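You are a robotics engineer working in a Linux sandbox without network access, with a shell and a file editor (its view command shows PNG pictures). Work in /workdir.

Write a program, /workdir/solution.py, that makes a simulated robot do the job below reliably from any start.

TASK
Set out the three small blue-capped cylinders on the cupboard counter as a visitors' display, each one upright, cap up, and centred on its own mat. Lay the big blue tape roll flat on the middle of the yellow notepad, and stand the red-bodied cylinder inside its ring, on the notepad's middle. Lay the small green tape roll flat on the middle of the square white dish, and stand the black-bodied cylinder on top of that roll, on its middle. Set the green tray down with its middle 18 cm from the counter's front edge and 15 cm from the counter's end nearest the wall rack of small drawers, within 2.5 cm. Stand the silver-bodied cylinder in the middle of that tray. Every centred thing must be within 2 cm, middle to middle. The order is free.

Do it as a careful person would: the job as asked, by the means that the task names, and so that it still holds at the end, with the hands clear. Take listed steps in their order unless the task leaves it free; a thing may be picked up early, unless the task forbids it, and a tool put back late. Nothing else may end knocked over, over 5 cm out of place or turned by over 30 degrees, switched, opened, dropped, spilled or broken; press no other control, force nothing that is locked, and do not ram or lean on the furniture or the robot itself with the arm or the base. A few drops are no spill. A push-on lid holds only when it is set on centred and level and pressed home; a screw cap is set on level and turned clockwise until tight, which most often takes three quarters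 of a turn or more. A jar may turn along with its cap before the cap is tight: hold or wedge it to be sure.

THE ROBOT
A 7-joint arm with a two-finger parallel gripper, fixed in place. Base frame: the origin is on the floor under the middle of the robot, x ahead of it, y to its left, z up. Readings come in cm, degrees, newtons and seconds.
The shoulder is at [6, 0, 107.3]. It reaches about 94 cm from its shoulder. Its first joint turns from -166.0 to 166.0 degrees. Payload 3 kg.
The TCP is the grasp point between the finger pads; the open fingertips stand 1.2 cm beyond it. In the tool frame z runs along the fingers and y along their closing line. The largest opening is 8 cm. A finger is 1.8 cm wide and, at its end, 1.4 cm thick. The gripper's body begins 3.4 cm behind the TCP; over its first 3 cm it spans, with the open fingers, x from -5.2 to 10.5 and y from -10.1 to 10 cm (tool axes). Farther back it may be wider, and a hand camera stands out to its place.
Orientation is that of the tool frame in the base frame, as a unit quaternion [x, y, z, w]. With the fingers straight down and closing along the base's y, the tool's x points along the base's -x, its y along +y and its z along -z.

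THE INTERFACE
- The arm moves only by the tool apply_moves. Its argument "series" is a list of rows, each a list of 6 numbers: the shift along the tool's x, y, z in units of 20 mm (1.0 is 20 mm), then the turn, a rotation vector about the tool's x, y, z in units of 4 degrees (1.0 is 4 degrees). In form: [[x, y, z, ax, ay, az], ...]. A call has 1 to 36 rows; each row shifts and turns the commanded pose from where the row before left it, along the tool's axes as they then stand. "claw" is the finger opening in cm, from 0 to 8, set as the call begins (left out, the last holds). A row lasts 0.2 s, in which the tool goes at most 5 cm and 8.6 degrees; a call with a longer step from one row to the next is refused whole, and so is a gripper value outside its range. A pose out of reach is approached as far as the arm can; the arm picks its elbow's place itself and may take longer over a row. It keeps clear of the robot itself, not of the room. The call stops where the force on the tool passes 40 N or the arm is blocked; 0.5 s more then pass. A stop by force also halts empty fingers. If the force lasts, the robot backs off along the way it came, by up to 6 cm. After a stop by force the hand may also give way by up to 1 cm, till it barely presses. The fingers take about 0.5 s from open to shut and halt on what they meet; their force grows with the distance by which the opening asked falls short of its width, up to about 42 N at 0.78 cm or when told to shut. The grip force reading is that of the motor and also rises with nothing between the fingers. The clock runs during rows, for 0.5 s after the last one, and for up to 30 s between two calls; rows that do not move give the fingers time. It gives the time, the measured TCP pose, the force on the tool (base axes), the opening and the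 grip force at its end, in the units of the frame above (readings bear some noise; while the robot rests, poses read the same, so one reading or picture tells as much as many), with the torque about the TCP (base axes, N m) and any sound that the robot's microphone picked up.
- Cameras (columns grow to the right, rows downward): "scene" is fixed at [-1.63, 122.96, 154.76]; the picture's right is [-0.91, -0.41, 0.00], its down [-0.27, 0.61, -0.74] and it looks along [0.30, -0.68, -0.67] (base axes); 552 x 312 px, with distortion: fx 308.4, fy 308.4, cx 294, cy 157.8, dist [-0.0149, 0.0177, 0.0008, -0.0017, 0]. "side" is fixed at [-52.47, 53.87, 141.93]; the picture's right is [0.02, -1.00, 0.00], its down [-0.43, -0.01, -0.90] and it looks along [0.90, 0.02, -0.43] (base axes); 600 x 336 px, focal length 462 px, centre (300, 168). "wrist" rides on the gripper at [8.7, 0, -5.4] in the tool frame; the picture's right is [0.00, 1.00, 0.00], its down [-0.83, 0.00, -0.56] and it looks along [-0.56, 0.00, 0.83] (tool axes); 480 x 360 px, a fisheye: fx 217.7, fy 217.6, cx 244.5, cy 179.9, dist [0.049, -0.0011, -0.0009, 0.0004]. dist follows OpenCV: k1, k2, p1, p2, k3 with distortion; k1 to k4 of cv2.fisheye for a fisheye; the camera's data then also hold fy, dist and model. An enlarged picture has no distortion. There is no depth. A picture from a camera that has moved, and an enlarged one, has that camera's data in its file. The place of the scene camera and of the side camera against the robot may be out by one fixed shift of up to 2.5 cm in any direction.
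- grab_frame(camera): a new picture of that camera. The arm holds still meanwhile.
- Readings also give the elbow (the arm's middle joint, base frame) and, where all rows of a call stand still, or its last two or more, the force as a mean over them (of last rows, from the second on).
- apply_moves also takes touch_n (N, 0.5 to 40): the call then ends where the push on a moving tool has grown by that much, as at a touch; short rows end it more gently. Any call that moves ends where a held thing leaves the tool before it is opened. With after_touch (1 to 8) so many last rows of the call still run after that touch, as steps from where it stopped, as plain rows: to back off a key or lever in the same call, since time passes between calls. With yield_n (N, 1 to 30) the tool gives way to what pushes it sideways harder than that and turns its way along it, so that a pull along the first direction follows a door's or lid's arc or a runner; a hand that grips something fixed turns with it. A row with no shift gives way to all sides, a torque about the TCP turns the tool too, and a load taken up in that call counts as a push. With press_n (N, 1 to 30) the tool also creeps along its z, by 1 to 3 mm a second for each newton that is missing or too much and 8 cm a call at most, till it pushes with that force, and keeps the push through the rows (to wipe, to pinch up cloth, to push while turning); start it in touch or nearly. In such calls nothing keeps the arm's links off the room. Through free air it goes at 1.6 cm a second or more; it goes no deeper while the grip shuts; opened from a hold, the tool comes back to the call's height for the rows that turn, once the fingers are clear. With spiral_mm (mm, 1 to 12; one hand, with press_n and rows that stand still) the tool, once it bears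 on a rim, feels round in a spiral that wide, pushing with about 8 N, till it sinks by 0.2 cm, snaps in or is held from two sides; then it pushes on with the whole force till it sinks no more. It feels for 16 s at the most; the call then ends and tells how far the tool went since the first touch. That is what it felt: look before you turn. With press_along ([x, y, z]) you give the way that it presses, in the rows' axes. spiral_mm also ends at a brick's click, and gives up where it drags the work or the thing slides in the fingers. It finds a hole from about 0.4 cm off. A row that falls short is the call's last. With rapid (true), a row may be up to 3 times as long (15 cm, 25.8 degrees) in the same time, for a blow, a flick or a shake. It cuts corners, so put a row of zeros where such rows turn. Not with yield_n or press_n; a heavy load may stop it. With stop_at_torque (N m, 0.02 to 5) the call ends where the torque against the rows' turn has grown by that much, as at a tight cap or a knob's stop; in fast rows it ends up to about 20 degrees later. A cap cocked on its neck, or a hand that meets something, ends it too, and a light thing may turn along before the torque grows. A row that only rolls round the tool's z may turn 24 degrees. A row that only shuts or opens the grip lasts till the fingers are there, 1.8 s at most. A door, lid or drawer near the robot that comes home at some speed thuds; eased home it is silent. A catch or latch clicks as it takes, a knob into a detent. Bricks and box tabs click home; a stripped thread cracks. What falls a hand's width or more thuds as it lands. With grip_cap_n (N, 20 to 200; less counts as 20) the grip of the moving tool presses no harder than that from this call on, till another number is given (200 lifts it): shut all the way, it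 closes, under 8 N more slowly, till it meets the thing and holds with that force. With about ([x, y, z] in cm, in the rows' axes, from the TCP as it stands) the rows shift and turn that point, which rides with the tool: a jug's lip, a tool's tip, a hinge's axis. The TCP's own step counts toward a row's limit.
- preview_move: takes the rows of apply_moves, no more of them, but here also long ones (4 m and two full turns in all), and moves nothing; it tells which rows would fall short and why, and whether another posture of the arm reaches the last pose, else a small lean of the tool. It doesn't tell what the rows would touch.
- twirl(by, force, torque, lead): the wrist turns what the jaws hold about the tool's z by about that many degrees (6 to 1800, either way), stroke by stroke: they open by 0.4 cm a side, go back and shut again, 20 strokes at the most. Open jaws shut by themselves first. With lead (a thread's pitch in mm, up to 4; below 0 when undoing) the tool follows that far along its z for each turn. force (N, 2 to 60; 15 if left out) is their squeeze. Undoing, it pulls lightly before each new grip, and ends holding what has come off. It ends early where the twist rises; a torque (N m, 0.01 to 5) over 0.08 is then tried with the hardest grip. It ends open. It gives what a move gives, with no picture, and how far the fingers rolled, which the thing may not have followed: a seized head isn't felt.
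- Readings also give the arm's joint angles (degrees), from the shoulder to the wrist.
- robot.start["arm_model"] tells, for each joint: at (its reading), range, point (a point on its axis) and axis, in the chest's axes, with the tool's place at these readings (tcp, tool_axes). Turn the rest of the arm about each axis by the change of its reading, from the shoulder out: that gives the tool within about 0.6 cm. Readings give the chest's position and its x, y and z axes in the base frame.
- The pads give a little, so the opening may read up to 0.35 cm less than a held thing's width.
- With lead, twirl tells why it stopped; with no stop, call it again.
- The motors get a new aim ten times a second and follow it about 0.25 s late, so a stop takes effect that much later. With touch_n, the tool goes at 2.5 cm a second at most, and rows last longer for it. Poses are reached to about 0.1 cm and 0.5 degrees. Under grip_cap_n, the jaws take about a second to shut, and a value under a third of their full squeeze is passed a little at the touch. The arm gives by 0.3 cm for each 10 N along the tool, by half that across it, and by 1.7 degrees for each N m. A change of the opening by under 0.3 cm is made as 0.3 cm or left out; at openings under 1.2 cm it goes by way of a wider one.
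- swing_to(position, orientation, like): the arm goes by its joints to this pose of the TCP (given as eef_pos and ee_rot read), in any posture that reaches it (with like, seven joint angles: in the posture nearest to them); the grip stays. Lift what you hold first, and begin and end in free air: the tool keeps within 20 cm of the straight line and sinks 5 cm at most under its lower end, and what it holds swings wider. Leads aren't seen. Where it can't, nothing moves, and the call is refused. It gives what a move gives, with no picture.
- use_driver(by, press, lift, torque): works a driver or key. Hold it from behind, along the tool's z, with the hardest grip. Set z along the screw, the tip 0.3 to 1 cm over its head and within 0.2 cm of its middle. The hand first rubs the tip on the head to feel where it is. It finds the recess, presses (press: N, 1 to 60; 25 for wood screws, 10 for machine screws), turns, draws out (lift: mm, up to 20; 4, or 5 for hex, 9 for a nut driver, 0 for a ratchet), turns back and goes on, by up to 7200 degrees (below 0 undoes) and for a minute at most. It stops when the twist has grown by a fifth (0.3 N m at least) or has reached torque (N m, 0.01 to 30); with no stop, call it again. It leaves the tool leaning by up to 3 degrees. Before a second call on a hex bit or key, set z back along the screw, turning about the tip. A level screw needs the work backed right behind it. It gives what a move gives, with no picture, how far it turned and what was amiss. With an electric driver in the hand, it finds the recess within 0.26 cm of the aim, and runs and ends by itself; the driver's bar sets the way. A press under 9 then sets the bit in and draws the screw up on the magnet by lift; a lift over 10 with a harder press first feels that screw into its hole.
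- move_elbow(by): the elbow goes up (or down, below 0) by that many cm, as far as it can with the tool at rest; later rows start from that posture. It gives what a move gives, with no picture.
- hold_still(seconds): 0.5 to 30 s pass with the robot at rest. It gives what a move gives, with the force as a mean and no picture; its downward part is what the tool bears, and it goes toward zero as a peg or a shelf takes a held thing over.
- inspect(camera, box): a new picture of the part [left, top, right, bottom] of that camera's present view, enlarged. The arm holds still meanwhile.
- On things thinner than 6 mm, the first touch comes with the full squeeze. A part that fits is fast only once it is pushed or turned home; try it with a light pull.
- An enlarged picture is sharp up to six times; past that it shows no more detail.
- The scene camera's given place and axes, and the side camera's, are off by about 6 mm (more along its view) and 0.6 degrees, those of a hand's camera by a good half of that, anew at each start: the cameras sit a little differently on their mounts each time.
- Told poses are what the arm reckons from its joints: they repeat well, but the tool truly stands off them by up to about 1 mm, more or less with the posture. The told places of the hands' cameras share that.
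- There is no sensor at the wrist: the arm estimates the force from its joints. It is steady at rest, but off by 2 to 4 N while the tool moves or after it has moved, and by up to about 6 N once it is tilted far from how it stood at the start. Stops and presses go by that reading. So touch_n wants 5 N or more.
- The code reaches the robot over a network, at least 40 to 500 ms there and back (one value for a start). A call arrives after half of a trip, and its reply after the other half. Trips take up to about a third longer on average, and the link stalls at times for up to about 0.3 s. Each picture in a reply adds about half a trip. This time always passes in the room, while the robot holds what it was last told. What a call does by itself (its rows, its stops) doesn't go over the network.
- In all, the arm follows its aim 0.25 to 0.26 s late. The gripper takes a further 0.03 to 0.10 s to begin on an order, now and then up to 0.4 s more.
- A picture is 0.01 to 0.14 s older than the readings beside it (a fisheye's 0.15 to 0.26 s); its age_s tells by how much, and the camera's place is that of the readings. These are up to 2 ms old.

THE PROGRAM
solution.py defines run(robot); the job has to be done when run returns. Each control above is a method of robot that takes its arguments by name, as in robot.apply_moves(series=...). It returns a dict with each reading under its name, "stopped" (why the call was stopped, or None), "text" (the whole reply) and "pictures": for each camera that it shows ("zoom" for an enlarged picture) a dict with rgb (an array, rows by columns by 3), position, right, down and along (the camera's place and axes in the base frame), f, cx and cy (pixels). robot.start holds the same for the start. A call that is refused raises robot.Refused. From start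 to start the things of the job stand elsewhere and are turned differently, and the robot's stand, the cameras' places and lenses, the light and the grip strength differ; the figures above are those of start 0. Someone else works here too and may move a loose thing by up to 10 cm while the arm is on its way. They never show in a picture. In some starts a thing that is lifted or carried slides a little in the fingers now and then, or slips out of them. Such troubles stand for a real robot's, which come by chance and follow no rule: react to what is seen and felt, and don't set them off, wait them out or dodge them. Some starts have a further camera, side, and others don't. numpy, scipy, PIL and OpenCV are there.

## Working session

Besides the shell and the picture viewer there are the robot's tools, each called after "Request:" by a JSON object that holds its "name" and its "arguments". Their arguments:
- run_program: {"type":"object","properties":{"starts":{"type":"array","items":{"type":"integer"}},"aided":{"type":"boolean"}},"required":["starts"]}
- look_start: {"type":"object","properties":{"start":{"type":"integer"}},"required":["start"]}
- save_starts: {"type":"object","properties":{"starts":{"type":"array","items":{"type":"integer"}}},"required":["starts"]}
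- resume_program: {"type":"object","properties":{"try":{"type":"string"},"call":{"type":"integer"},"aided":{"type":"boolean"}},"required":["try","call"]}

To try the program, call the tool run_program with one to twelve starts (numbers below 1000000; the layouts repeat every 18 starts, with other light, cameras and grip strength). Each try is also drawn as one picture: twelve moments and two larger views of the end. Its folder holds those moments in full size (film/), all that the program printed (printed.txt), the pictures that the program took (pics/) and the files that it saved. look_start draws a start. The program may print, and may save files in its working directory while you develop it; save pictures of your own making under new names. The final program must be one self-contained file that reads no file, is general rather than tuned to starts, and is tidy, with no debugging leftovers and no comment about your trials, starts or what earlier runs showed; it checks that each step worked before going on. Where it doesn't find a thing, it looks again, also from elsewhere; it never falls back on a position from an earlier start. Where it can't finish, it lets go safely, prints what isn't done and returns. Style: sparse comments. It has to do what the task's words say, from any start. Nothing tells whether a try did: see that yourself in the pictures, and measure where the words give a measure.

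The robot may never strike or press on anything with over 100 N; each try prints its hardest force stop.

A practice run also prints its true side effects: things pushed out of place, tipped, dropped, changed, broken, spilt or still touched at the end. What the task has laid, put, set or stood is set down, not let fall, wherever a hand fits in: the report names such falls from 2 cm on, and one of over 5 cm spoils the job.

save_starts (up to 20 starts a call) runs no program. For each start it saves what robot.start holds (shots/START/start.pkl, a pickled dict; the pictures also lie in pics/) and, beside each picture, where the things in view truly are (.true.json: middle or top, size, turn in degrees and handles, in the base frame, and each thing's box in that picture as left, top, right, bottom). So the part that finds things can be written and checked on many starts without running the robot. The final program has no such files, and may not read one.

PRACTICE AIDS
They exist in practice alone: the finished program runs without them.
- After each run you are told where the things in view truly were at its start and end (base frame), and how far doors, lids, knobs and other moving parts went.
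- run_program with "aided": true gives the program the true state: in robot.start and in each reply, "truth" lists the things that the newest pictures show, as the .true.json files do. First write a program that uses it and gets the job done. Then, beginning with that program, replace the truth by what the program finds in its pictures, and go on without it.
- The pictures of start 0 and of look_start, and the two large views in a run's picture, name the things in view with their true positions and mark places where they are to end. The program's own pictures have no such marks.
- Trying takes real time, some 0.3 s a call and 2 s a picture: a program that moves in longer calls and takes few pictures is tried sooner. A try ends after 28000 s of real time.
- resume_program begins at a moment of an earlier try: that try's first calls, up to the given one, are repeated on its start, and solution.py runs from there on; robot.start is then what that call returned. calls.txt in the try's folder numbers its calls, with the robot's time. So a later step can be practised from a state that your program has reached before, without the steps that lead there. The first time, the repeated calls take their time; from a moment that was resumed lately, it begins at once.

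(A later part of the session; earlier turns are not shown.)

```bash
cd /workdir && sed -n 1,420p solution.py
```

```text
"""Sets out three cylinders, two tape rolls and a tray on the counter.

The wrist camera surveys the counter, and models of the things are fitted to its pictures. Each thing
is then picked up, carried low, lowered till it touches, and measured where it stands. Lengths are in
cm, angles in degrees.
"""
import cv2
import numpy as np
from scipy import ndimage
from scipy.spatial.transform import Rotation

UP = np.array([0.0, 0.0, 1.0])
CYLINDERS = ("red", "black", "silver")

# A thing's frame lies in the middle of its underside.
SHAPES = {
    "ring": dict(r=5.6, hole=3.8, h=2.5),
    "roll": dict(r=3.1, hole=1.6, h=1.9),
    "tray": dict(half=(10.0, 5.75), wall=0.4, floor=0.3, h=1.4),
    "dish": dict(half=(4.0, 4.0), wall=0.4, floor=0.3, h=1.0),
    "pad": dict(half=(14.85, 10.5), h=0.8),
    "rack": dict(half=(8.7, 19.2), h=7.5),
}
SHAPES.update({name: dict(r=2.0, h=2.9) for name in CYLINDERS})


def rot(axis, degrees):
    return Rotation.from_rotvec(np.radians(degrees) * np.asarray(axis, float)).as_matrix()


def unit(v):
    v = np.asarray(v, float)
    return v / np.maximum(np.linalg.norm(v, axis=-1, keepdims=True), 1e-9)


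def heading(degrees):
    return np.array([np.cos(np.radians(degrees)), np.sin(np.radians(degrees)), 0.0])


def bearing(v):
    return float(np.degrees(np.arctan2(v[1], v[0])))


def wrap(degrees, about=0.0, period=360.0):
    return (degrees - about + period / 2) % period - period / 2 + about


def apart(a, b):
    return float(np.hypot(a[0] - b[0], a[1] - b[1]))


def box_points(lo, hi, step):
    axes = [np.linspace(a, b, max(2, int(np.ceil((b - a) / step)) + 1)) for a, b in zip(lo, hi)]
    pts = np.stack(np.meshgrid(*axes), -1).reshape(-1, 3)
    return pts[(np.isclose(pts, lo) | np.isclose(pts, hi)).any(1)]


def circle_points(r, heights, n=24):
    a = np.linspace(0, 2 * np.pi, n, endpoint=False)
    return np.vstack([np.c_[r * np.cos(a), r * np.sin(a), np.full(n, float(h))] for h in heights])


def join(a, b):
    """Signed distance to the overlap of two shapes that extend at right angles to each other."""
    return np.hypot(np.maximum(a, 0), np.maximum(b, 0)) + np.minimum(np.maximum(a, b), 0)


class Thing:
    def __init__(self, name, p, R=None, shape=None):
        self.name = name
        self.p = np.array(p, float)
        self.R = np.eye(3) if R is None else np.array(R, float)
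        self.shape = shape or SHAPES[name]

    @property
    def axis(self):
        return self.R[:, 2]

    @property
    def middle(self):
        return self.p + self.axis * self.shape["h"] / 2

    @property
    def top(self):
        upright = abs(self.R[2, 2])
        width = self.shape.get("r") or max(self.shape["half"])
        return self.middle[2] + upright * self.shape["h"] / 2 + width * np.sqrt(max(1 - upright ** 2, 0))

    @property
    def yaw(self):
        return bearing(self.R[:, 0])

    @property
    def lean(self):
        return float(np.degrees(np.arccos(np.clip(self.R[2, 2], -1, 1))))

    def at(self, p, R=None):
        return Thing(self.name, p, self.R if R is None else R, self.shape)

    def level(self, z):
        return self.at([*self.middle[:2], z], rot(UP, self.yaw))

    def points(self):
        s = self.shape
        if "r" in s:
            local = circle_points(s["r"], (0, s["h"]))
            if "hole" in s:
                local = np.vstack([local, circle_points(s["hole"], (0,))])
        else:
            local = box_points([-s["half"][0], -s["half"][1], 0], [*s["half"], s["h"]], 1.5)
        return local @ self.R.T + self.p

    def distance(self, pts):
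        s = self.shape
        q = (pts - self.p) @ self.R
        tall = np.abs(q[..., 2] - s["h"] / 2) - s["h"] / 2
        if "r" in s:
            r = np.hypot(q[..., 0], q[..., 1])
            return join(np.maximum(r - s["r"], s["hole"] - r) if "hole" in s else r - s["r"], tall)
        wide = join(np.abs(q[..., 0]) - s["half"][0], np.abs(q[..., 1]) - s["half"][1])
        if "wall" not in s:
            return join(wide, tall)
        floor = join(wide, np.abs(q[..., 2] - s["floor"] / 2) - s["floor"] / 2)
        return np.minimum(floor, join(np.maximum(wide, -wide - s["wall"]), tall))


class Pose:
    """A tool pose. At tilt 0 the fingers point down and the camera looks along yaw;
    tilt leans the fingers about their closing line so that the camera rises."""

    def __init__(self, p, yaw, tilt=0.0):
        self.p, self.yaw, self.tilt = np.array(p, float), float(yaw), float(tilt)
        self.R = rot(UP, yaw) @ rot([0, 1, 0], 180 + tilt)

    def shifted(self, d):
        return Pose(self.p + d, self.yaw, self.tilt)

    def at_height(self, z):
        return Pose([self.p[0], self.p[1], z], self.yaw, self.tilt)

    def toward(self, other, s):
        return Pose(self.p + s * (other.p - self.p), self.yaw + s * (other.yaw - self.yaw),
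                    self.tilt + s * (other.tilt - self.tilt))

    def steps_to(self, other, cm, degrees):
        turn = np.hypot(other.yaw - self.yaw, other.tilt - self.tilt)
        return max(np.linalg.norm(other.p - self.p) / cm, turn / degrees)


# The hand in the tool frame.
PAD_MIDDLE = 0.3
CAMERA = np.array([8.7, 0.0, -5.4])
PALM = np.vstack([
    box_points([-1.9, -10.2, -6.0], [1.9, 10.2, -3.4], 1.3),
    box_points([-2.4, -10.2, -11.0], [2.4, 10.4, -7.0], 2.5),
    box_points([-5.2, -2.1, -8.3], [-3.0, 2.1, -4.5], 1.4),
    box_points([-1.3, -1.4, -1.2], [1.3, 1.4, 1.2], 1.3) @ rot([0, 1, 0], 34) + [9.25, 0, -6.65],
    box_points([-2.8, -9.0, -16.5], [2.8, -3.0, -11.0], 2.8),
    box_points([-1.0, 4.0, -13.3], [1.0, 10.2, -11.0], 2.5),
    circle_points(4.5, np.arange(-29.0, -10.0, 1.5), 16)])
FINGER = np.vstack([box_points([-0.9, 0, -0.6], [0.9, 1.45, 1.2], 0.5)] + [
    box_points([-1.0, 0.85 + out, z], [1.0, 1.45 + out, z], 0.5)
    for z, out in ((-1.0, 0.26), (-1.45, 0.55), (-1.9, 0.85), (-2.3, 1.1), (-2.9, 1.1))])


def finger_points(gap):
    one = FINGER + [0, gap / 2, 0]
    return np.vstack([one, one * [1, -1, 1]])


UPPER_ARM, FOREARM = 32.7, 39.3


class Trouble(Exception):
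    """A step did not go as planned."""


class Arm:
    def __init__(self, robot):
        self.robot = robot
        self.state = robot.start
        self.shoulder = np.array(robot.start["chest position"]) + robot.start["arm_model"]["point"][0]
        self.pose = self.measured()

    @property
    def tcp(self):
        return np.array(self.state["eef_pos"], float)

    @property
    def axes(self):
        return Rotation.from_quat(self.state["ee_rot"]).as_matrix()

    @property
    def gap(self):
        return float(self.state["finger_gap"])

    def measured(self):
        R = self.axes
        yaw = wrap(bearing(R[:, 1]) - 90, self.azimuth(self.tcp) + 45)
        return Pose(self.tcp, yaw, -np.degrees(np.arctan2(R[:, 2] @ heading(yaw), -R[2, 2])))

    def azimuth(self, p):
        return bearing(p - self.shoulder)

    def polar(self, radius, azimuth, rise):
        return self.shoulder + radius * heading(azimuth) + rise * UP

    def strain(self, pose):
        """How awkward the pose is for the arm; infinite out of reach."""
        flange = pose.p - 20.7 * pose.R[:, 2] - self.shoulder
        along = flange @ pose.R[:, 2]
        across = np.sqrt(max(flange @ flange - along ** 2, 0.0)) - 8.8
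        stretch = np.hypot(along, across)
        inside = min(apart(flange, [0, 0]) - 21, apart(pose.p, self.shoulder) - 23, stretch - 23)
        roll = pose.yaw - self.azimuth(pose.p)
        if stretch > 69 or inside < 0 or not -100 <= roll <= 200:
            return np.inf
        # A hand in line with the forearm makes the wrist spin.
        at_wrist = np.arccos((stretch ** 2 + FOREARM ** 2 - UPPER_ARM ** 2) / (2 * stretch * FOREARM))
        bend = np.degrees(np.arctan2(across, along) - at_wrist) - 12
        sideways = abs(pose.tilt * np.sin(np.radians(roll)))
        return float(ramp(stretch, 63, 69) + ramp(-inside, -6, 0) + ramp(abs(roll - 50), 115, 150) / 2
                     + (sideways / 12) ** 2 + 3 * ramp(-bend, -12, 25))

    def call(self, control, **arguments):
        try:
            self.state = getattr(self.robot, control)(**arguments)
        except self.robot.Refused as refusal:
            raise Trouble(f"{control} was refused: {refusal}") from None
        return self.state["stopped"]

    def picture(self):
        """A wrist picture, taken again if the arm was still creeping."""
        for _ in range(3):
            before = self.measured()
            picture = self.robot.grab_frame(camera="wrist")["pictures"]["wrist"]
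            self.call("hold_still", seconds=0.5)
            if before.steps_to(self.measured(), 0.1, 0.5) < 1:
                break
        return picture

    def move(self, path, pace=3.0, **options):
        """Follows the poses at about pace cm a row. Returns why it stopped short, or None."""
        rows, p, R, last = [], self.tcp, self.axes, self.pose
        for goal in path:
            count = int(np.ceil(1.3 * last.steps_to(goal, pace, min(7.5, 4.0 * pace)))) + 1
            for t in np.arange(1, count + 1) / count:
                pose = last.toward(goal, 0.45 * t + 0.55 * t * t * (3 - 2 * t))
                turn = Rotation.from_matrix(R.T @ pose.R).as_rotvec(degrees=True)
                parts = int(max(np.linalg.norm(turn) / 8.3, np.linalg.norm(pose.p - p) / 4.8)) + 1
                for _ in range(parts):
                    rows.append([float(x) for x in np.r_[(pose.p - p) @ R / 2, turn / 4] / parts])
                    R = R @ Rotation.from_rotvec(turn / parts, degrees=True).as_matrix()
                p = pose.p
            last = goal
        rows += [[0.0] * 6] * 2
        stopped = None
        while rows and not stopped:
            stopped, rows = self.call("apply_moves", series=rows[:36], **options), rows[36:]
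            self.pose = self.measured()
        if not stopped and self.pose.steps_to(last, 0.25, 1.2) > 1:
            self.call("hold_still", seconds=1.0)
            self.pose = self.measured()
        if not stopped and self.pose.steps_to(last, 0.7, 3.0) > 1:
            stopped = "it fell short"
        if not stopped:
            self.pose = last
        return stopped

    def grip(self, gap):
        self.call("apply_moves", series=[[0.0] * 6] * 4, claw=float(np.clip(gap, 0, 8)))

    @property
    def twist(self):
        """How far the arm has wound itself out of its upright plane, in degrees."""
        joints = self.state["joint angles"]
        return max(abs(joints[2]), abs(joints[4]) / 2)

    def swing(self, pose):
        """Goes by the joints to the pose, or to one a little farther out, in a posture without twist.
        Returns whether it could."""
        azimuth = self.azimuth(pose.p)
        roll = pose.yaw - azimuth
        like = [azimuth, -30.0, 0.0, 135.0, 0.0, 70.0 + pose.tilt * np.cos(np.radians(roll)), -roll]
        for farther in (0, 4, 8, 12):
            try:
                stopped = self.call("swing_to", position=(pose.p + farther * heading(azimuth)).tolist(),
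                                    orientation=Rotation.from_matrix(pose.R).as_quat().tolist(), like=like)
            except Trouble:
                continue
            self.call("hold_still", seconds=0.5)
            self.pose = self.measured()
            return not stopped
        return False

    def can_go_straight(self, pose):
        turn = Rotation.from_matrix(self.axes.T @ pose.R).as_rotvec(degrees=True)
        row = np.r_[(pose.p - self.tcp) @ self.axes / 2, turn / 4]
        return "would fall short" not in self.robot.preview_move(series=[row.tolist()])

    def come_forward(self):
        """Brings a hand that is far round to one side to the front; round the back if the arm is
        hooked on a post of its own stand."""
        def raised(azimuth):
            return Pose(self.polar(34, azimuth, 23), wrap(azimuth))

        start = self.azimuth(self.tcp)
        way = np.sign(start)
        front = raised(50 * way)
        if abs(start) < 75 or self.swing(front) or self.can_go_straight(front) and not self.move([front]):
            return
        for azimuth in np.arange(start + 50 * way, 410 * way, 50 * way):
            self.swing(raised(azimuth))


class Camera:
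    """The wrist camera: its lens, its colour cast and the error of its mount."""

    def __init__(self, picture):
        self.f = np.array([picture["f"], picture["fy"]])
        self.centre = np.array([picture["cx"], picture["cy"]]) - 0.5
        self.dist = np.array(picture["dist"])
        self.mount = np.zeros(6)
        rows, columns = picture["rgb"].shape[:2]
        self.size = np.array([columns, rows])
        grid = np.stack(np.meshgrid(np.arange(0.5, columns, 2), np.arange(0.5, rows, 2)), -1)
        self.rays = self.unproject(grid)
        pixels = cv2.blur(picture["rgb"].astype(np.float32), (5, 5))[::4, ::4].reshape(-1, 3)
        self.lens = ndimage.binary_erosion(self.rays[..., 2] > np.cos(np.radians(61)), border_value=1)
        grey = pixels[pixels.min(1) > np.maximum(0.7 * pixels.max(1), 50)]
        grey = grey[grey.mean(1) >= np.median(grey.mean(1))]
        self.cast = np.median(grey / grey.mean(1, keepdims=True), 0)

    def bend(self, angle):
        return angle * (1 + sum(k * angle ** (2 * i + 2) for i, k in enumerate(self.dist)))

    def project(self, d):
        r = np.maximum(np.hypot(d[..., 0], d[..., 1]), 1e-9)
        bent = self.bend(np.minimum(np.arctan2(r, d[..., 2]), 1.7))
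        return self.centre + self.f * d[..., :2] * (bent / r)[..., None]

    def unproject(self, uv):
        m = (uv - self.centre) / self.f
        r = np.maximum(np.linalg.norm(m, axis=-1), 1e-9)
        table = np.linspace(0, 1.7, 400)
        angle = np.interp(r, self.bend(table), table)
        return np.concatenate([m * (np.sin(angle) / r)[..., None], np.cos(angle)[..., None]], -1)


def sample(image, uv):
    flat = uv.reshape(-1, 2)
    values = ndimage.map_coordinates(image, [flat[:, 1], flat[:, 0]], order=1, output=np.float32)
    return values.reshape(uv.shape[:-1])


def ramp(x, lo, hi):
    return np.clip((x - lo) / (hi - lo), 0, 1)


class View:
    """One wrist picture, split into maps of how much each pixel has of each colour."""

    def __init__(self, camera, picture, tcp, axes, gap):
        self.camera, self.tcp, self.axes, self.gap = camera, tcp, axes, gap
        self.told_p = tcp + axes @ CAMERA
        self.told_R = np.array([picture["right"], picture["down"], picture["along"]], float).T
        self.free = self.past_hand(tcp, axes, gap)
        rgb = cv2.GaussianBlur(picture["rgb"].astype(np.float32), (0, 0), 0.7) / camera.cast
        rgb /= np.percentile(rgb.max(2)[self.free > 0], 75)
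        r, g, b = np.moveaxis(rgb.astype(np.float32), 2, 0)
        top = np.maximum(np.maximum(r, g), b)
        scale = top + 0.15
        self.maps = {
            "blue": ramp((b - np.maximum(r, g)) / scale, 0.06, 0.24),
            "cap": ramp((b - np.maximum(r, g)) / scale, 0.12, 0.52),
            "green": ramp((g - np.maximum(r, b)) / scale, 0.06, 0.20),
            "warm": ramp((r - b) / scale, 0.06, 0.28),
            "yellow": ramp((np.minimum(r, g) - b) / scale, 0.06, 0.28),
            "red": ramp((r - np.maximum(g, b)) / scale, 0.15, 0.40),
            "tint": ramp((top - np.minimum(np.minimum(r, g), b)) / scale, 0.13, 0.25),
            "light": np.log((r + g + b) / 3 + 0.1)}

    def past_hand(self, tcp, axes, gap):
        origin = (self.told_p - tcp) @ axes
        rays = self.camera.rays @ self.told_R.T @ axes
        boxes = [([-2.4, -10.2, -11.0], [1.9, 10.2, -3.4])]
        for lo, hi, z0, z1 in ((0, 1.45, -0.6, 1.2), (0.9, 2.0, -1.5, -0.6), (1.1, 2.55, -3.4, -1.5)):
            boxes.append(([-0.9, gap / 2 + lo, z0], [0.9, gap / 2 + hi, z1]))
            boxes.append(([-0.9, -gap / 2 - hi, z0], [0.9, -gap / 2 - lo, z1]))
        free = self.camera.lens.copy()
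        inverse = 1 / np.where(np.abs(rays) < 1e-6, 1e-6, rays)
        for lo, hi in boxes:
            a, b = (np.array(lo) - 0.3 - origin) * inverse, (np.array(hi) + 0.3 - origin) * inverse
            enter, leave = np.minimum(a, b).max(-1), np.maximum(a, b).min(-1)
            free &= (enter > leave) | (leave < 0)
        return cv2.resize(free.astype(np.float32), tuple(self.camera.size), interpolation=cv2.INTER_NEAREST)

    def past(self, things):
        """The pixels that neither the hand nor these things take up."""
        free = self.free.copy()
        for thing in things:
            cv2.fillConvexPoly(free, cv2.convexHull(self.pixels(thing.points()).round().astype(np.int32)), 0)
        return free

    def frame(self, mount=None):
        mount = self.camera.mount if mount is None else mount
        return (self.told_p + self.told_R @ mount[:3],
                self.told_R @ Rotation.from_rotvec(np.radians(mount[3:])).as_matrix())

    @property
    def eye(self):
        return self.frame()[0]

    def pixels(self, pts, mount=None):
        eye, R = self.frame(mount)
        return self.camera.project((pts - eye) @ R)

    def on_plane(self, uv, z):
        eye, R = self.frame()
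        d = self.camera.unproject(np.asarray(uv, float)) @ R.T
```

```bash
cd /workdir && sed -n 420,860p solution.py
```

```text
        d = self.camera.unproject(np.asarray(uv, float)) @ R.T
        return eye + d * ((z - eye[2]) / np.minimum(d[..., 2], -0.05))[..., None]

    def look_up(self, key, pts):
        """The map's values at these points, and whether the picture shows them."""
        uv = self.pixels(pts)
        return sample(self.maps[key], uv), (sample(self.free, uv) > 0.99).astype(np.float32)


CAP = 0.4
COLOURS = dict(ring="blue", roll="green", tray="green", pad="warm", dish="light", red="cap", black="cap", silver="cap")
CORES = dict(ring=4.15, roll=2.0)
# How far inside a true edge each colour map changes, in pixels.
BLEED = dict(blue=0.4, green=0.7, warm=0.0, light=-0.4, cap=0.95)


def outline(thing, eye):
    """Points on the edge of the thing's colour as seen from eye, in its frame, with the
    outward direction and the side that each belongs to."""
    s = thing.shape
    e = (eye - thing.p) @ thing.R
    if "r" in s:
        out = circle_points(1.0, (0,), 48)
        pts, side = out * s["r"], np.zeros(48, int)
    else:
        half = np.array([*s["half"], 0.0]) - (s["wall"] if thing.name == "dish" else 0)
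        along = np.linspace(-0.88, 0.88, 20)[:, None]
        sides = [heading(a).round() for a in (0, 90, 180, 270)]
        pts = np.vstack([(n + along * np.cross(UP, n)) * half for n in sides])
        out, side = np.repeat(sides, 20, 0), np.repeat(np.arange(4), 20)
    low = s["h"] - CAP if thing.name in CYLINDERS else 0.0
    near, far = (s["h"], low) if e[2] > low else (low, s["h"])
    if thing.name == "dish":
        return pts * [1, 1, 0] + s["h"] * UP, out, side
    pts[:, 2] = np.where(((e - pts) * out).sum(1) > 0, far, near)
    if thing.name in CORES:
        return (np.vstack([pts, out * CORES[thing.name] + near * UP]), np.vstack([out, -out]), np.r_[side, side])
    return pts, out, side


def hidden(eye, pts, others):
    """Which of the points lie behind one of the other things."""
    blocked = np.zeros(len(pts), bool)
    way = eye - pts
    length = np.linalg.norm(way, axis=1)
    for other in others:
        s = other.shape
        radius = np.hypot(s.get("r") or np.hypot(*s["half"]), s["h"] / 2) + 0.3
        nearest = ((other.middle - pts) * way).sum(1) / length
        off = np.linalg.norm(pts + way * (nearest / length)[:, None] - other.middle, axis=1)
        ask = (off < radius) & (nearest > -radius) & (pts[:, 2] < other.top - 0.15) & ~blocked
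        if ask.any():
            t = np.linspace(np.maximum(nearest[ask] - radius, 0.5), np.maximum(nearest[ask] + radius, 0.5), 24)
            ray = pts[ask] + way[ask] * (t / length[ask])[..., None]
            blocked[ask] = ((other.distance(ray) < 0.25) & (ray[..., 2] < other.top + 0.15)).any(0)
    return blocked


class Edges:
    """The edges that a view shows within reach (cm) of a thing's expected outline."""

    def __init__(self, view, thing, others, reach):
        eye = view.eye
        local, out, side = outline(thing, eye)
        pts, out = local @ thing.R.T + thing.p, out @ thing.R.T
        uv = view.pixels(pts)
        step = (view.pixels(pts + 0.1 * out) - uv) * 10
        tangent = unit(view.pixels(pts + 0.1 * np.cross(thing.R[:, 2], out)) - uv)
        normal = tangent[:, ::-1] * [1, -1]
        scale = (step * normal).sum(1)
        normal *= np.sign(scale)[:, None]
        scale = np.abs(scale)
        margin = uv[:, None] + normal[:, None] * np.array([-3.0, 0, 3.0])[:, None]
        clear = scale > (6.5 if thing.name == "dish" else 1.0)
        if thing.name in CYLINDERS:
            clear &= unit(eye - thing.p - thing.shape["h"] * thing.axis) @ thing.axis > 0.2
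        shown = clear & (sample(view.free, margin).min(1) > 0.99) & ~hidden(eye, pts, others)
        slack = max(0.2, max(thing.shape.get("half", [0])) / 30)
        limit = np.maximum(max(reach, slack + 0.1) * scale, 2.5)
        span = min(int(limit[shown].max(initial=3)), 40) + 3
        t = np.arange(-span, span + 1.0)
        line = uv[:, None] + normal[:, None] * t[:, None]
        profile = sample(view.maps[COLOURS[thing.name]], line)
        usable = sample(view.free, line) > 0.99
        least = 0.2
        if thing.name == "dish":
            profile, least = -profile, 0.025
            usable &= sample(view.maps["tint"], line) < 0.3
        drop = np.zeros_like(profile)
        drop[:, 1:-1] = (profile[:, :-2] - profile[:, 2:]) * (usable[:, :-2] & usable[:, 2:])
        pick = np.argmax(drop * (np.abs(t) <= limit[:, None]) * (1 - 0.4 * np.abs(t) / limit[:, None]), 1)
        around = np.clip(pick[:, None] + np.arange(-2, 3), 0, 2 * span)
        near = np.take_along_axis(drop, around, 1)
        weight = np.maximum(near - 0.3 * near.max(1, keepdims=True), 0) + 1e-9
        offset = (t[around] * weight).sum(1) / weight.sum(1) + BLEED[COLOURS[thing.name]]
        found = shown & (near[:, 2] > least)
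        self.view, self.local, self.normal = view, local[found], normal[found]
        self.uv = (uv + normal * offset[:, None])[found]
        self.agree = found & (np.abs(offset) < np.maximum(1.8, slack * scale))
        self.shown, self.side = shown, side

    def misses(self, thing, mount=None):
        return ((self.view.pixels(self.local @ thing.R.T + thing.p, mount) - self.uv) * self.normal).sum(1)


def solve(residuals, sigma, x, firm=0):
    """Least squares from x with a prior about zero; all but the first few (firm) residuals may
    be outliers. Returns the answer and its covariance."""
    prior = 1 / np.asarray(sigma, float) ** 2
    for _ in range(2):
        r = residuals(x)
        J = np.array([(residuals(x + 1e-3 * d) - r) * 1e3 for d in np.eye(len(x))]).T
        step = np.zeros(len(x))
        for _ in range(5):
            e = r + J @ step
            spread = max(0.5, 1.2 * np.median(np.abs(e))) if len(e) else 1.0
            w = 0.5 / (1 + (e / spread) ** 2)
            w[:firm] = 6.0
            H = J.T @ (J * w[:, None]) + np.diag(prior)
            step = -np.linalg.solve(H, J.T @ (w * r) + prior * x)
        x = x + step
    return x, np.linalg.inv(H)


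def nudged(thing, x, axes=np.eye(3), pivot=None):
    turn = Rotation.from_rotvec(axes @ np.radians(x[3:6])).as_matrix()
    pivot = thing.middle if pivot is None else pivot
    return thing.at(pivot + turn @ (thing.p - pivot) + axes @ x[:3], turn @ thing.R)


# How far a fit may shift (cm) and turn (degrees) a thing.
FLAT = (5, 5, 1e-3, 1e-3, 1e-3, 15)
LOOSE = (3, 3, 1.5, 15, 15, 15)


def refine(views, thing, others, freedom=FLAT, axes=np.eye(3), pivot=None, reaches=(1.3, 0.7, 0.35)):
    """Fits the thing to its edges. The result tells how much of the outline was in view (shown),
    how much of that lies on an edge (agree) and how uncertain its place is (spread, cm)."""
    start, x = thing, np.zeros(7)
    sigma = np.r_[freedom, 0.15]
    for reach in reaches:
        edges = [Edges(view, thing, others, reach) for view in views]
        x, cov = solve(lambda y: np.concatenate([e.misses(nudged(start, y, axes, pivot)) + y[6] for e in edges]),
                       sigma, x)
        thing = nudged(start, x, axes, pivot)
    edges = [Edges(view, thing, others, reaches[-1]) for view in views]
    shown, agree = sum(e.shown.astype(int) for e in edges), sum(e.agree.astype(int) for e in edges)
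    side = edges[0].side
    parts = [agree[side == i].sum() / shown[side == i].sum() for i in set(side) if shown[side == i].sum() >= 6]
    thing.shown = float(np.mean(shown > 0))
    thing.agree = min(agree.sum() / max(shown.sum(), 1), min(parts, default=0) + 0.25)
    thing.support = 2 * agree.sum() - shown.sum()
    thing.spread = float(np.sqrt(np.linalg.eigvalsh(cov[:2, :2])[-1]))
    misses = np.concatenate([e.misses(thing) for e in edges])
    thing.misfit = float(np.minimum(np.abs(misses), 3).mean()) if len(misses) else 3.0
    return thing


def finger_pads(views):
    """Where the two black finger pads are, and where the pictures show them."""
    view, light = views[0], np.max([v.maps["light"] for v in views], 0)
    pts, seen = [], []
    for side in (-1, 1):
        p = view.tcp + view.axes @ [0, side * (view.gap / 2 + 0.5), 0.27]
        x, y = view.pixels(p).round().astype(int) - [36, 42]
        window = light[y:y + 85, x:x + 73]
        dark, bright = np.percentile(window, [8, 60])
        labels, count = ndimage.label(ndimage.binary_opening(window < 0.65 * dark + 0.35 * bright, iterations=3))
        if count:
            blob = labels == np.argmax(np.bincount(labels.ravel())[1:]) + 1
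            if 800 < blob.sum() < 1600:
                pts.append(p)
                seen.append(np.add(ndimage.center_of_mass(blob)[::-1], [x, y]))
    return np.reshape(pts, (-1, 3)), np.reshape(seen, (-1, 2))


def calibrate(views, things):
    """Adjusts the camera's mount, the counter's height and the things' places together.
    Returns the things and the change of height."""
    camera = views[0].camera
    pads, pads_seen = finger_pads(views)
    x = np.zeros(7 + 4 * len(things))

    def placed(y):
        return [nudged(thing, np.array([dx, dy, y[6], 0, 0, turn]))
                for thing, (dx, dy, turn, _) in zip(things, y[7:].reshape(-1, 4))]

    def residuals(y):
        misses = [e.misses(thing, y[:6]) + grow
                  for thing, own, grow in zip(placed(y), edges, y[10::4]) for e in own if len(e.uv)]
        return np.concatenate([(views[0].pixels(pads, y[:6]) - pads_seen).ravel()] + misses)

    for reach in (1.0, 0.5, 0.3):
        now = placed(x)
        edges = [[Edges(v, t, [o for o in now if o is not t], reach) for v in views] for t in now]
        x, _ = solve(residuals, np.r_[[0.3] * 3, [0.25] * 3, 3, [3, 3, 10, 0.2] * len(things)], x, pads.size)
        camera.mount = x[:6]
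    return placed(x), x[6]


def plane(centre, reach, cell, across=(1.0, 0.0, 0.0)):
    """A level square grid of points; the columns run along across."""
    t = cell * np.arange(-int(reach / cell), int(reach / cell) + 1)
    return centre + t[None, :, None] * np.asarray(across) + t[:, None, None] * np.cross(UP, across)


def counter_height(views, centre, lowest, highest):
    """The level at which the views agree best on where the green and yellow things lie."""
    def agreement(z):
        pts, score = plane(np.r_[centre[:2], z], 100, 1.5), 0.0
        for key in ("green", "yellow"):
            maps = [view.look_up(key, pts) for view in views]
            pairs = [(a, b, sa * sb) for i, (a, sa) in enumerate(maps) for b, sb in maps[:i]]
            score += (sum((np.minimum(a, b) * both).sum() for a, b, both in pairs)
                      / (sum((np.maximum(a, b) * both).sum() for a, b, both in pairs) + 10))
        return score

    coarse = max(np.arange(lowest, highest, 2.5), key=agreement)
    return max(coarse + np.arange(-1.5, 2, 0.5), key=agreement) - 1.0


def templates(name, cell):
    """For each turn of the thing, the regions that should have its colour and those that should not."""
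    s = SHAPES[name]
    pts = plane(np.zeros(3), (s.get("r") or np.hypot(*s["half"])) + 1.6, cell)
    if "r" in s:
        r = np.linalg.norm(pts, axis=-1)
        core = CORES.get(name, 0.5)
        bare = [(r > s["r"] + 0.5) & (r < s["r"] + 1.4)] + ([r < core - 0.3] if name in CORES else [])
        yield 0.0, [(r > core) & (r < s["r"])], bare
        return
    for yaw in np.arange(0, 90 if name == "dish" else 180, 6.0):
        q = pts @ rot(UP, yaw)
        out = np.maximum(np.abs(q[..., 0]) - s["half"][0], np.abs(q[..., 1]) - s["half"][1])
        if name == "dish":
            rim = np.abs(out + 0.25) < 0.5
            yield yaw, [rim & (q @ heading(a) > s["half"][0] - 0.75) for a in (0, 90, 180, 270)], [out < -1.7]
        else:
            yield yaw, [(out < 0) & (out > -2.5)], [(out > 0.4) & (out < 1.5)]


def sightings(name, views, centre, reach, most, known=()):
    """The places near centre that look most like the thing, best first; known things are passed over."""
    s = SHAPES[name]
    cell = 0.3 if name == "dish" else 0.4 if "r" in s else 0.7
    size = (s.get("r") or np.hypot(*s["half"])) + 1.6
    pts = plane(centre + (0.5 if name == "dish" else s["h"]) * UP, reach + size, cell)
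    total, weight = 0.0, 0.0
    for view in views:
        value, seen = view.look_up(COLOURS[name], pts)
        if name == "dish":
            brightest = cv2.dilate(cv2.blur(value * seen - 3 * (1 - seen), (4, 4)), np.ones((13, 13)))
            value = ramp(brightest - value, 0.02, 0.14)
            seen = seen * cv2.erode((view.look_up("tint", pts)[0] < 0.5).astype(np.float32), np.ones((3, 3)))
        alike = [thing for thing in known if name in CYLINDERS + ("ring",) and thing.name in CYLINDERS]
        if alike:
            seen = seen * (sample(view.past(alike), view.pixels(pts)) > 0.99)
        way = view.eye - pts
        seen = seen * (way[..., 2] / (way ** 2).sum(-1)) ** 2
        total, weight = total + value * seen, weight + seen
    image, seen = (total / (weight + 1e-12)).astype(np.float32), (weight > 0).astype(np.float32)

    def share(region, doubt):
        kernel = (region / region.sum()).astype(np.float32)
        shown = cv2.filter2D(seen, -1, kernel, borderType=cv2.BORDER_CONSTANT)
        return (cv2.filter2D(image, -1, kernel, borderType=cv2.BORDER_CONSTANT) + 0.05 * doubt) / (shown + 0.05)

    yaws, scores = [], []
    for yaw, full, bare in templates(name, cell):
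        filled = [share(region, 0) for region in full]
        spilt = [share(region, 0.5) for region in bare]
        yaws.append(yaw)
        scores.append((np.min(filled, 0) + np.mean(filled, 0)) / 2 - np.max(spilt, 0))
    score, turn = np.max(scores, 0), np.argmax(scores, 0)
    score[np.linalg.norm((pts - centre)[..., :2], axis=-1) > reach] = 0
    peaks = np.argwhere((score == ndimage.maximum_filter(score, int(3 / cell))) & (score > 0.15))
    peaks = sorted(map(tuple, peaks), key=lambda k: -score[k])[:most]
    return [Thing(name, np.r_[pts[k][:2], centre[2]], rot(UP, yaws[turn[k]])) for k in peaks]


def upturned(name, views, centre, reach):
    """Finds a cylinder that stands on its cap by the thin blue band at its foot. Returns a score and the thing."""
    s, pts, total, weight = SHAPES[name], plane(centre, reach, 0.15), 0.0, 2.0
    for out in circle_points(1.0, (0,), 20):
        rim = pts + s["r"] * out + CAP / 2 * UP
        for view in views:
            (band, seen), (above, _), (before, _) = (view.look_up("blue", rim + d) for d in (0, 1.2 * UP, 0.8 * out))
            seen = seen * ramp(unit(view.eye - rim) @ out, 0.25, 0.55)
            total, weight = total + (np.sqrt(band) - 2 * np.maximum(above, before)) * seen, weight + seen
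    score = total / weight
    top = np.unravel_index(np.argmax(score), score.shape)
    return score[top], Thing(name, pts[top] + s["h"] * UP, rot([1, 0, 0], 180))


def body_colour(views, cylinder, others, sure=False):
    """Names the cylinder by its side wall, or returns None where too little of that shows.
    To be sure, it has to show from near by and leave no doubt."""
    out = np.tile(circle_points(1.0, (0,)), (3, 1))
    pts = (1.98 * out + np.repeat([0.6, 1.1, 1.6], 24)[:, None] * UP) @ cylinder.R.T + cylinder.p
    red, light, weight = [], [], []
    for view in views:
        way = view.eye - pts
        facing = (unit(way) * (out @ cylinder.R.T)).sum(1)
        clarity = facing * 100 / np.linalg.norm(way, axis=1)
        value, seen = view.look_up("red", pts)
        seen = seen * (clarity > (2.0 if sure else 0.8)) * (view.look_up("blue", pts)[0] < 0.7)
        seen = seen * ~hidden(view.eye, pts, others)
        red.append(value)
        light.append(view.look_up("light", pts)[0])
        weight.append(seen * clarity ** 2)
    if np.count_nonzero(weight) < 6:
        return None
    red, light = np.average(red, weights=weight), np.average(light, weights=weight)
    if sure and red < 0.7 and (red > 0.1 or -1.15 < light < -0.7):
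        return None
    return "red" if red > 0.4 else "black" if light < -0.95 else "silver"


def light_drop(views, pts, outward):
    """How much darker it gets across each point, where the views agree; 0 where none shows it."""
    drops = []
    for view in views:
        (inner, a), (outer, b) = (view.look_up("light", pts + d * outward) for d in (-0.5, 0.5))
        plain = view.look_up("tint", pts - 1.0 * outward)[0] < 0.5
        drops.append(np.where(a * b > 0, np.clip((inner - outer) / 0.25, -0.5, 1) * plain, np.nan))
    drops = np.array(drops)
    count = np.isfinite(drops).sum(0)
    return (np.nansum(drops, 0) / np.maximum(count, 1) + np.where(count, np.nan_to_num(drops, nan=9).min(0), 0)) / 2


def peak(t, score):
    """The middle of the highest hump of score."""
    top = np.argmax(score)
    weight = np.maximum(score - 0.6 * score[top], 0) * (np.abs(t - t[top]) < 1.3)
    return float(t @ weight / weight.sum()) if weight.any() else float(t[top])


def front_edge(views, things, shoulder, z, angles):
    """The long edge between the robot and the things: a point on it, and the heading into the counter."""
    spots = np.array([t.p for t in things])
    best = (0.0, None, None)
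    for angle in angles:
        inward, along = heading(angle), heading(angle + 90)
        depths = np.arange(shoulder @ inward + 8, (spots @ inward).min() - 1, 0.3)
        if len(depths):
            line = np.arange((spots @ along).min() - 25, (spots @ along).max() + 25, 1.5)[:, None] * along + z * UP
            score = light_drop(views, line + depths[:, None, None] * inward, -inward).sum(1)
            if score.max() > best[0]:
                best = (score.max(), peak(depths, score) * inward + z * UP, angle)
    if best[0] < 15:
        raise Trouble("the counter's front edge was not found")
    return best[1:]


def counter_end(views, things, edge, inward, outward):
    """The front corner of the counter that lies along outward from the things."""
    t = max((thing.p - edge) @ outward for thing in things) + np.arange(1, 60, 0.25)
    corners = edge + t[:, None] * outward
    end = light_drop(views, corners[:, None] + np.arange(1.5, 25)[:, None] * inward, outward).mean(1)
    front = [light_drop(views, corners[:, None] + side * np.arange(1.0, 7)[:, None] * outward, -inward).mean(1)
             for side in (-1, 1)]
    score = end * ramp(front[0] - front[1], -0.2, 0.3)
    if score.max() < 0.15:
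        raise Trouble("an end of the counter was not found")
    return edge + peak(t, score) * outward


def drawer_rack(views, corner, inward, along, length):
    """Finds the rack by its row of four black knobs."""
    cell, spacing = 0.47, 20
    face = (corner + np.arange(-20, length + 20, cell)[None, :, None] * along
            + np.arange(6, 50, cell)[:, None, None] * UP)
    best = (0.0, None)
    for depth in np.arange(25, 70, 0.75):
        pts, blobs = face + depth * inward, []
        for view in views:
            light, seen = view.look_up("light", pts)
            blob = ramp(cv2.morphologyEx(light, cv2.MORPH_BLACKHAT, np.ones((9, 9))), 0.1, 0.7) * (light < -0.7)
            blobs.append(np.where(seen > 0, cv2.blur(blob, (3, 3)), 9))
        blobs = np.sort(blobs, 0)
        knob = np.where(blobs[1] < 9, blobs[0], 0)
        row = sum(np.sqrt(knob[:, i * spacing:knob.shape[1] - (3 - i) * spacing]) for i in range(4)) / 4
        if row.max() > best[0]:
            best = (row.max(), pts[np.unravel_index(np.argmax(row), row.shape)] + 1.5 * spacing * cell * along)
    if best[0] < 0.4:
        raise Trouble("the wall rack was not found")
    return Thing("rack", best[1] + 7.7 * inward - 3.0 * UP, rot(UP, bearing(inward)))


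PAPER, CLOTH, SOLID = range(3)


class Counter:
    """The counter top: u runs in from the front edge, v along it from the end nearest the rack."""

    def __init__(self, corners, inward, rack=None):
        near, far = sorted(corners, key=lambda c: apart(c, rack.p)) if rack else corners
        self.corner, self.inward, self.along = near, inward, unit(far - near)
        self.length, self.z, self.rack = apart(near, far), near[2], rack
        self.depth = self.place(rack.p)[0] + rack.shape["half"][0] if rack else 60.0
        self.grid = self.point(*np.mgrid[0:self.depth:0.5, 0:self.length:0.5])
        self.marks = np.zeros((3, *self.grid.shape[:2]), bool)
        self.rooms = np.full(self.marks.shape, 50.0)

    def point(self, u, v, h=0.0):
        return self.corner + np.multiply.outer(u, self.inward) + np.multiply.outer(v, self.along) + h * UP

    def place(self, p):
        return (p - self.corner) @ self.inward, (p - self.corner) @ self.along

    def margin(self, p):
        u, v = self.place(p)
        return np.minimum(np.minimum(u, self.depth - u), np.minimum(v, self.length - v))

    def headroom(self, pts):
        """The distance from the points to the rack or the wall."""
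        return min(self.depth - self.place(pts)[0].max() - 0.5,
                   self.rack.distance(pts[pts[:, 2] > self.rack.p[2] - 6]).min(initial=6))

    def room(self, pts, kind):
        """The distance across the counter from the points to the nearest thing of that kind."""
        cells = np.round(np.transpose(self.place(pts)) * 2).astype(int)
        cells = np.clip(cells, 0, np.subtract(self.marks.shape[1:], 1))
        return self.rooms[kind][tuple(cells.T)].min(initial=50)

    def cover(self, thing):
        """The area in square cm of paper, cloth and other things under the thing."""
        marked = self.grid[self.marks.any(0)] + (thing.p[2] - self.z + 0.1) * UP
        return 0.25 * np.count_nonzero(thing.distance(marked) < 1.0)

    def note_clutter(self, view, things):
        """Maps what the view shows besides the things: white is paper, blue is cloth, the rest stands up."""
        uv = view.pixels(self.grid)
        seen = (sample(view.past(things), uv) > 0.99) & (unit(view.eye - self.grid)[..., 2] > 0.6)
        seen = ndimage.binary_erosion(seen, iterations=2, border_value=1)
        light, blue, green, warm = (sample(view.maps[key], uv) for key in ("light", "blue", "green", "warm"))
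        plain = (seen & (np.maximum(np.maximum(blue, green), warm) < 0.5)).astype(np.float32)
        usual = cv2.GaussianBlur(light * plain, (0, 0), 14) / (cv2.GaussianBlur(plain, (0, 0), 14) + 1e-6)
        found = {CLOTH: blue > 0.5, SOLID: np.maximum(green, warm) > 0.5}
        if view.eye[2] > self.z + 35:
            found[PAPER] = light > usual + 0.06
```

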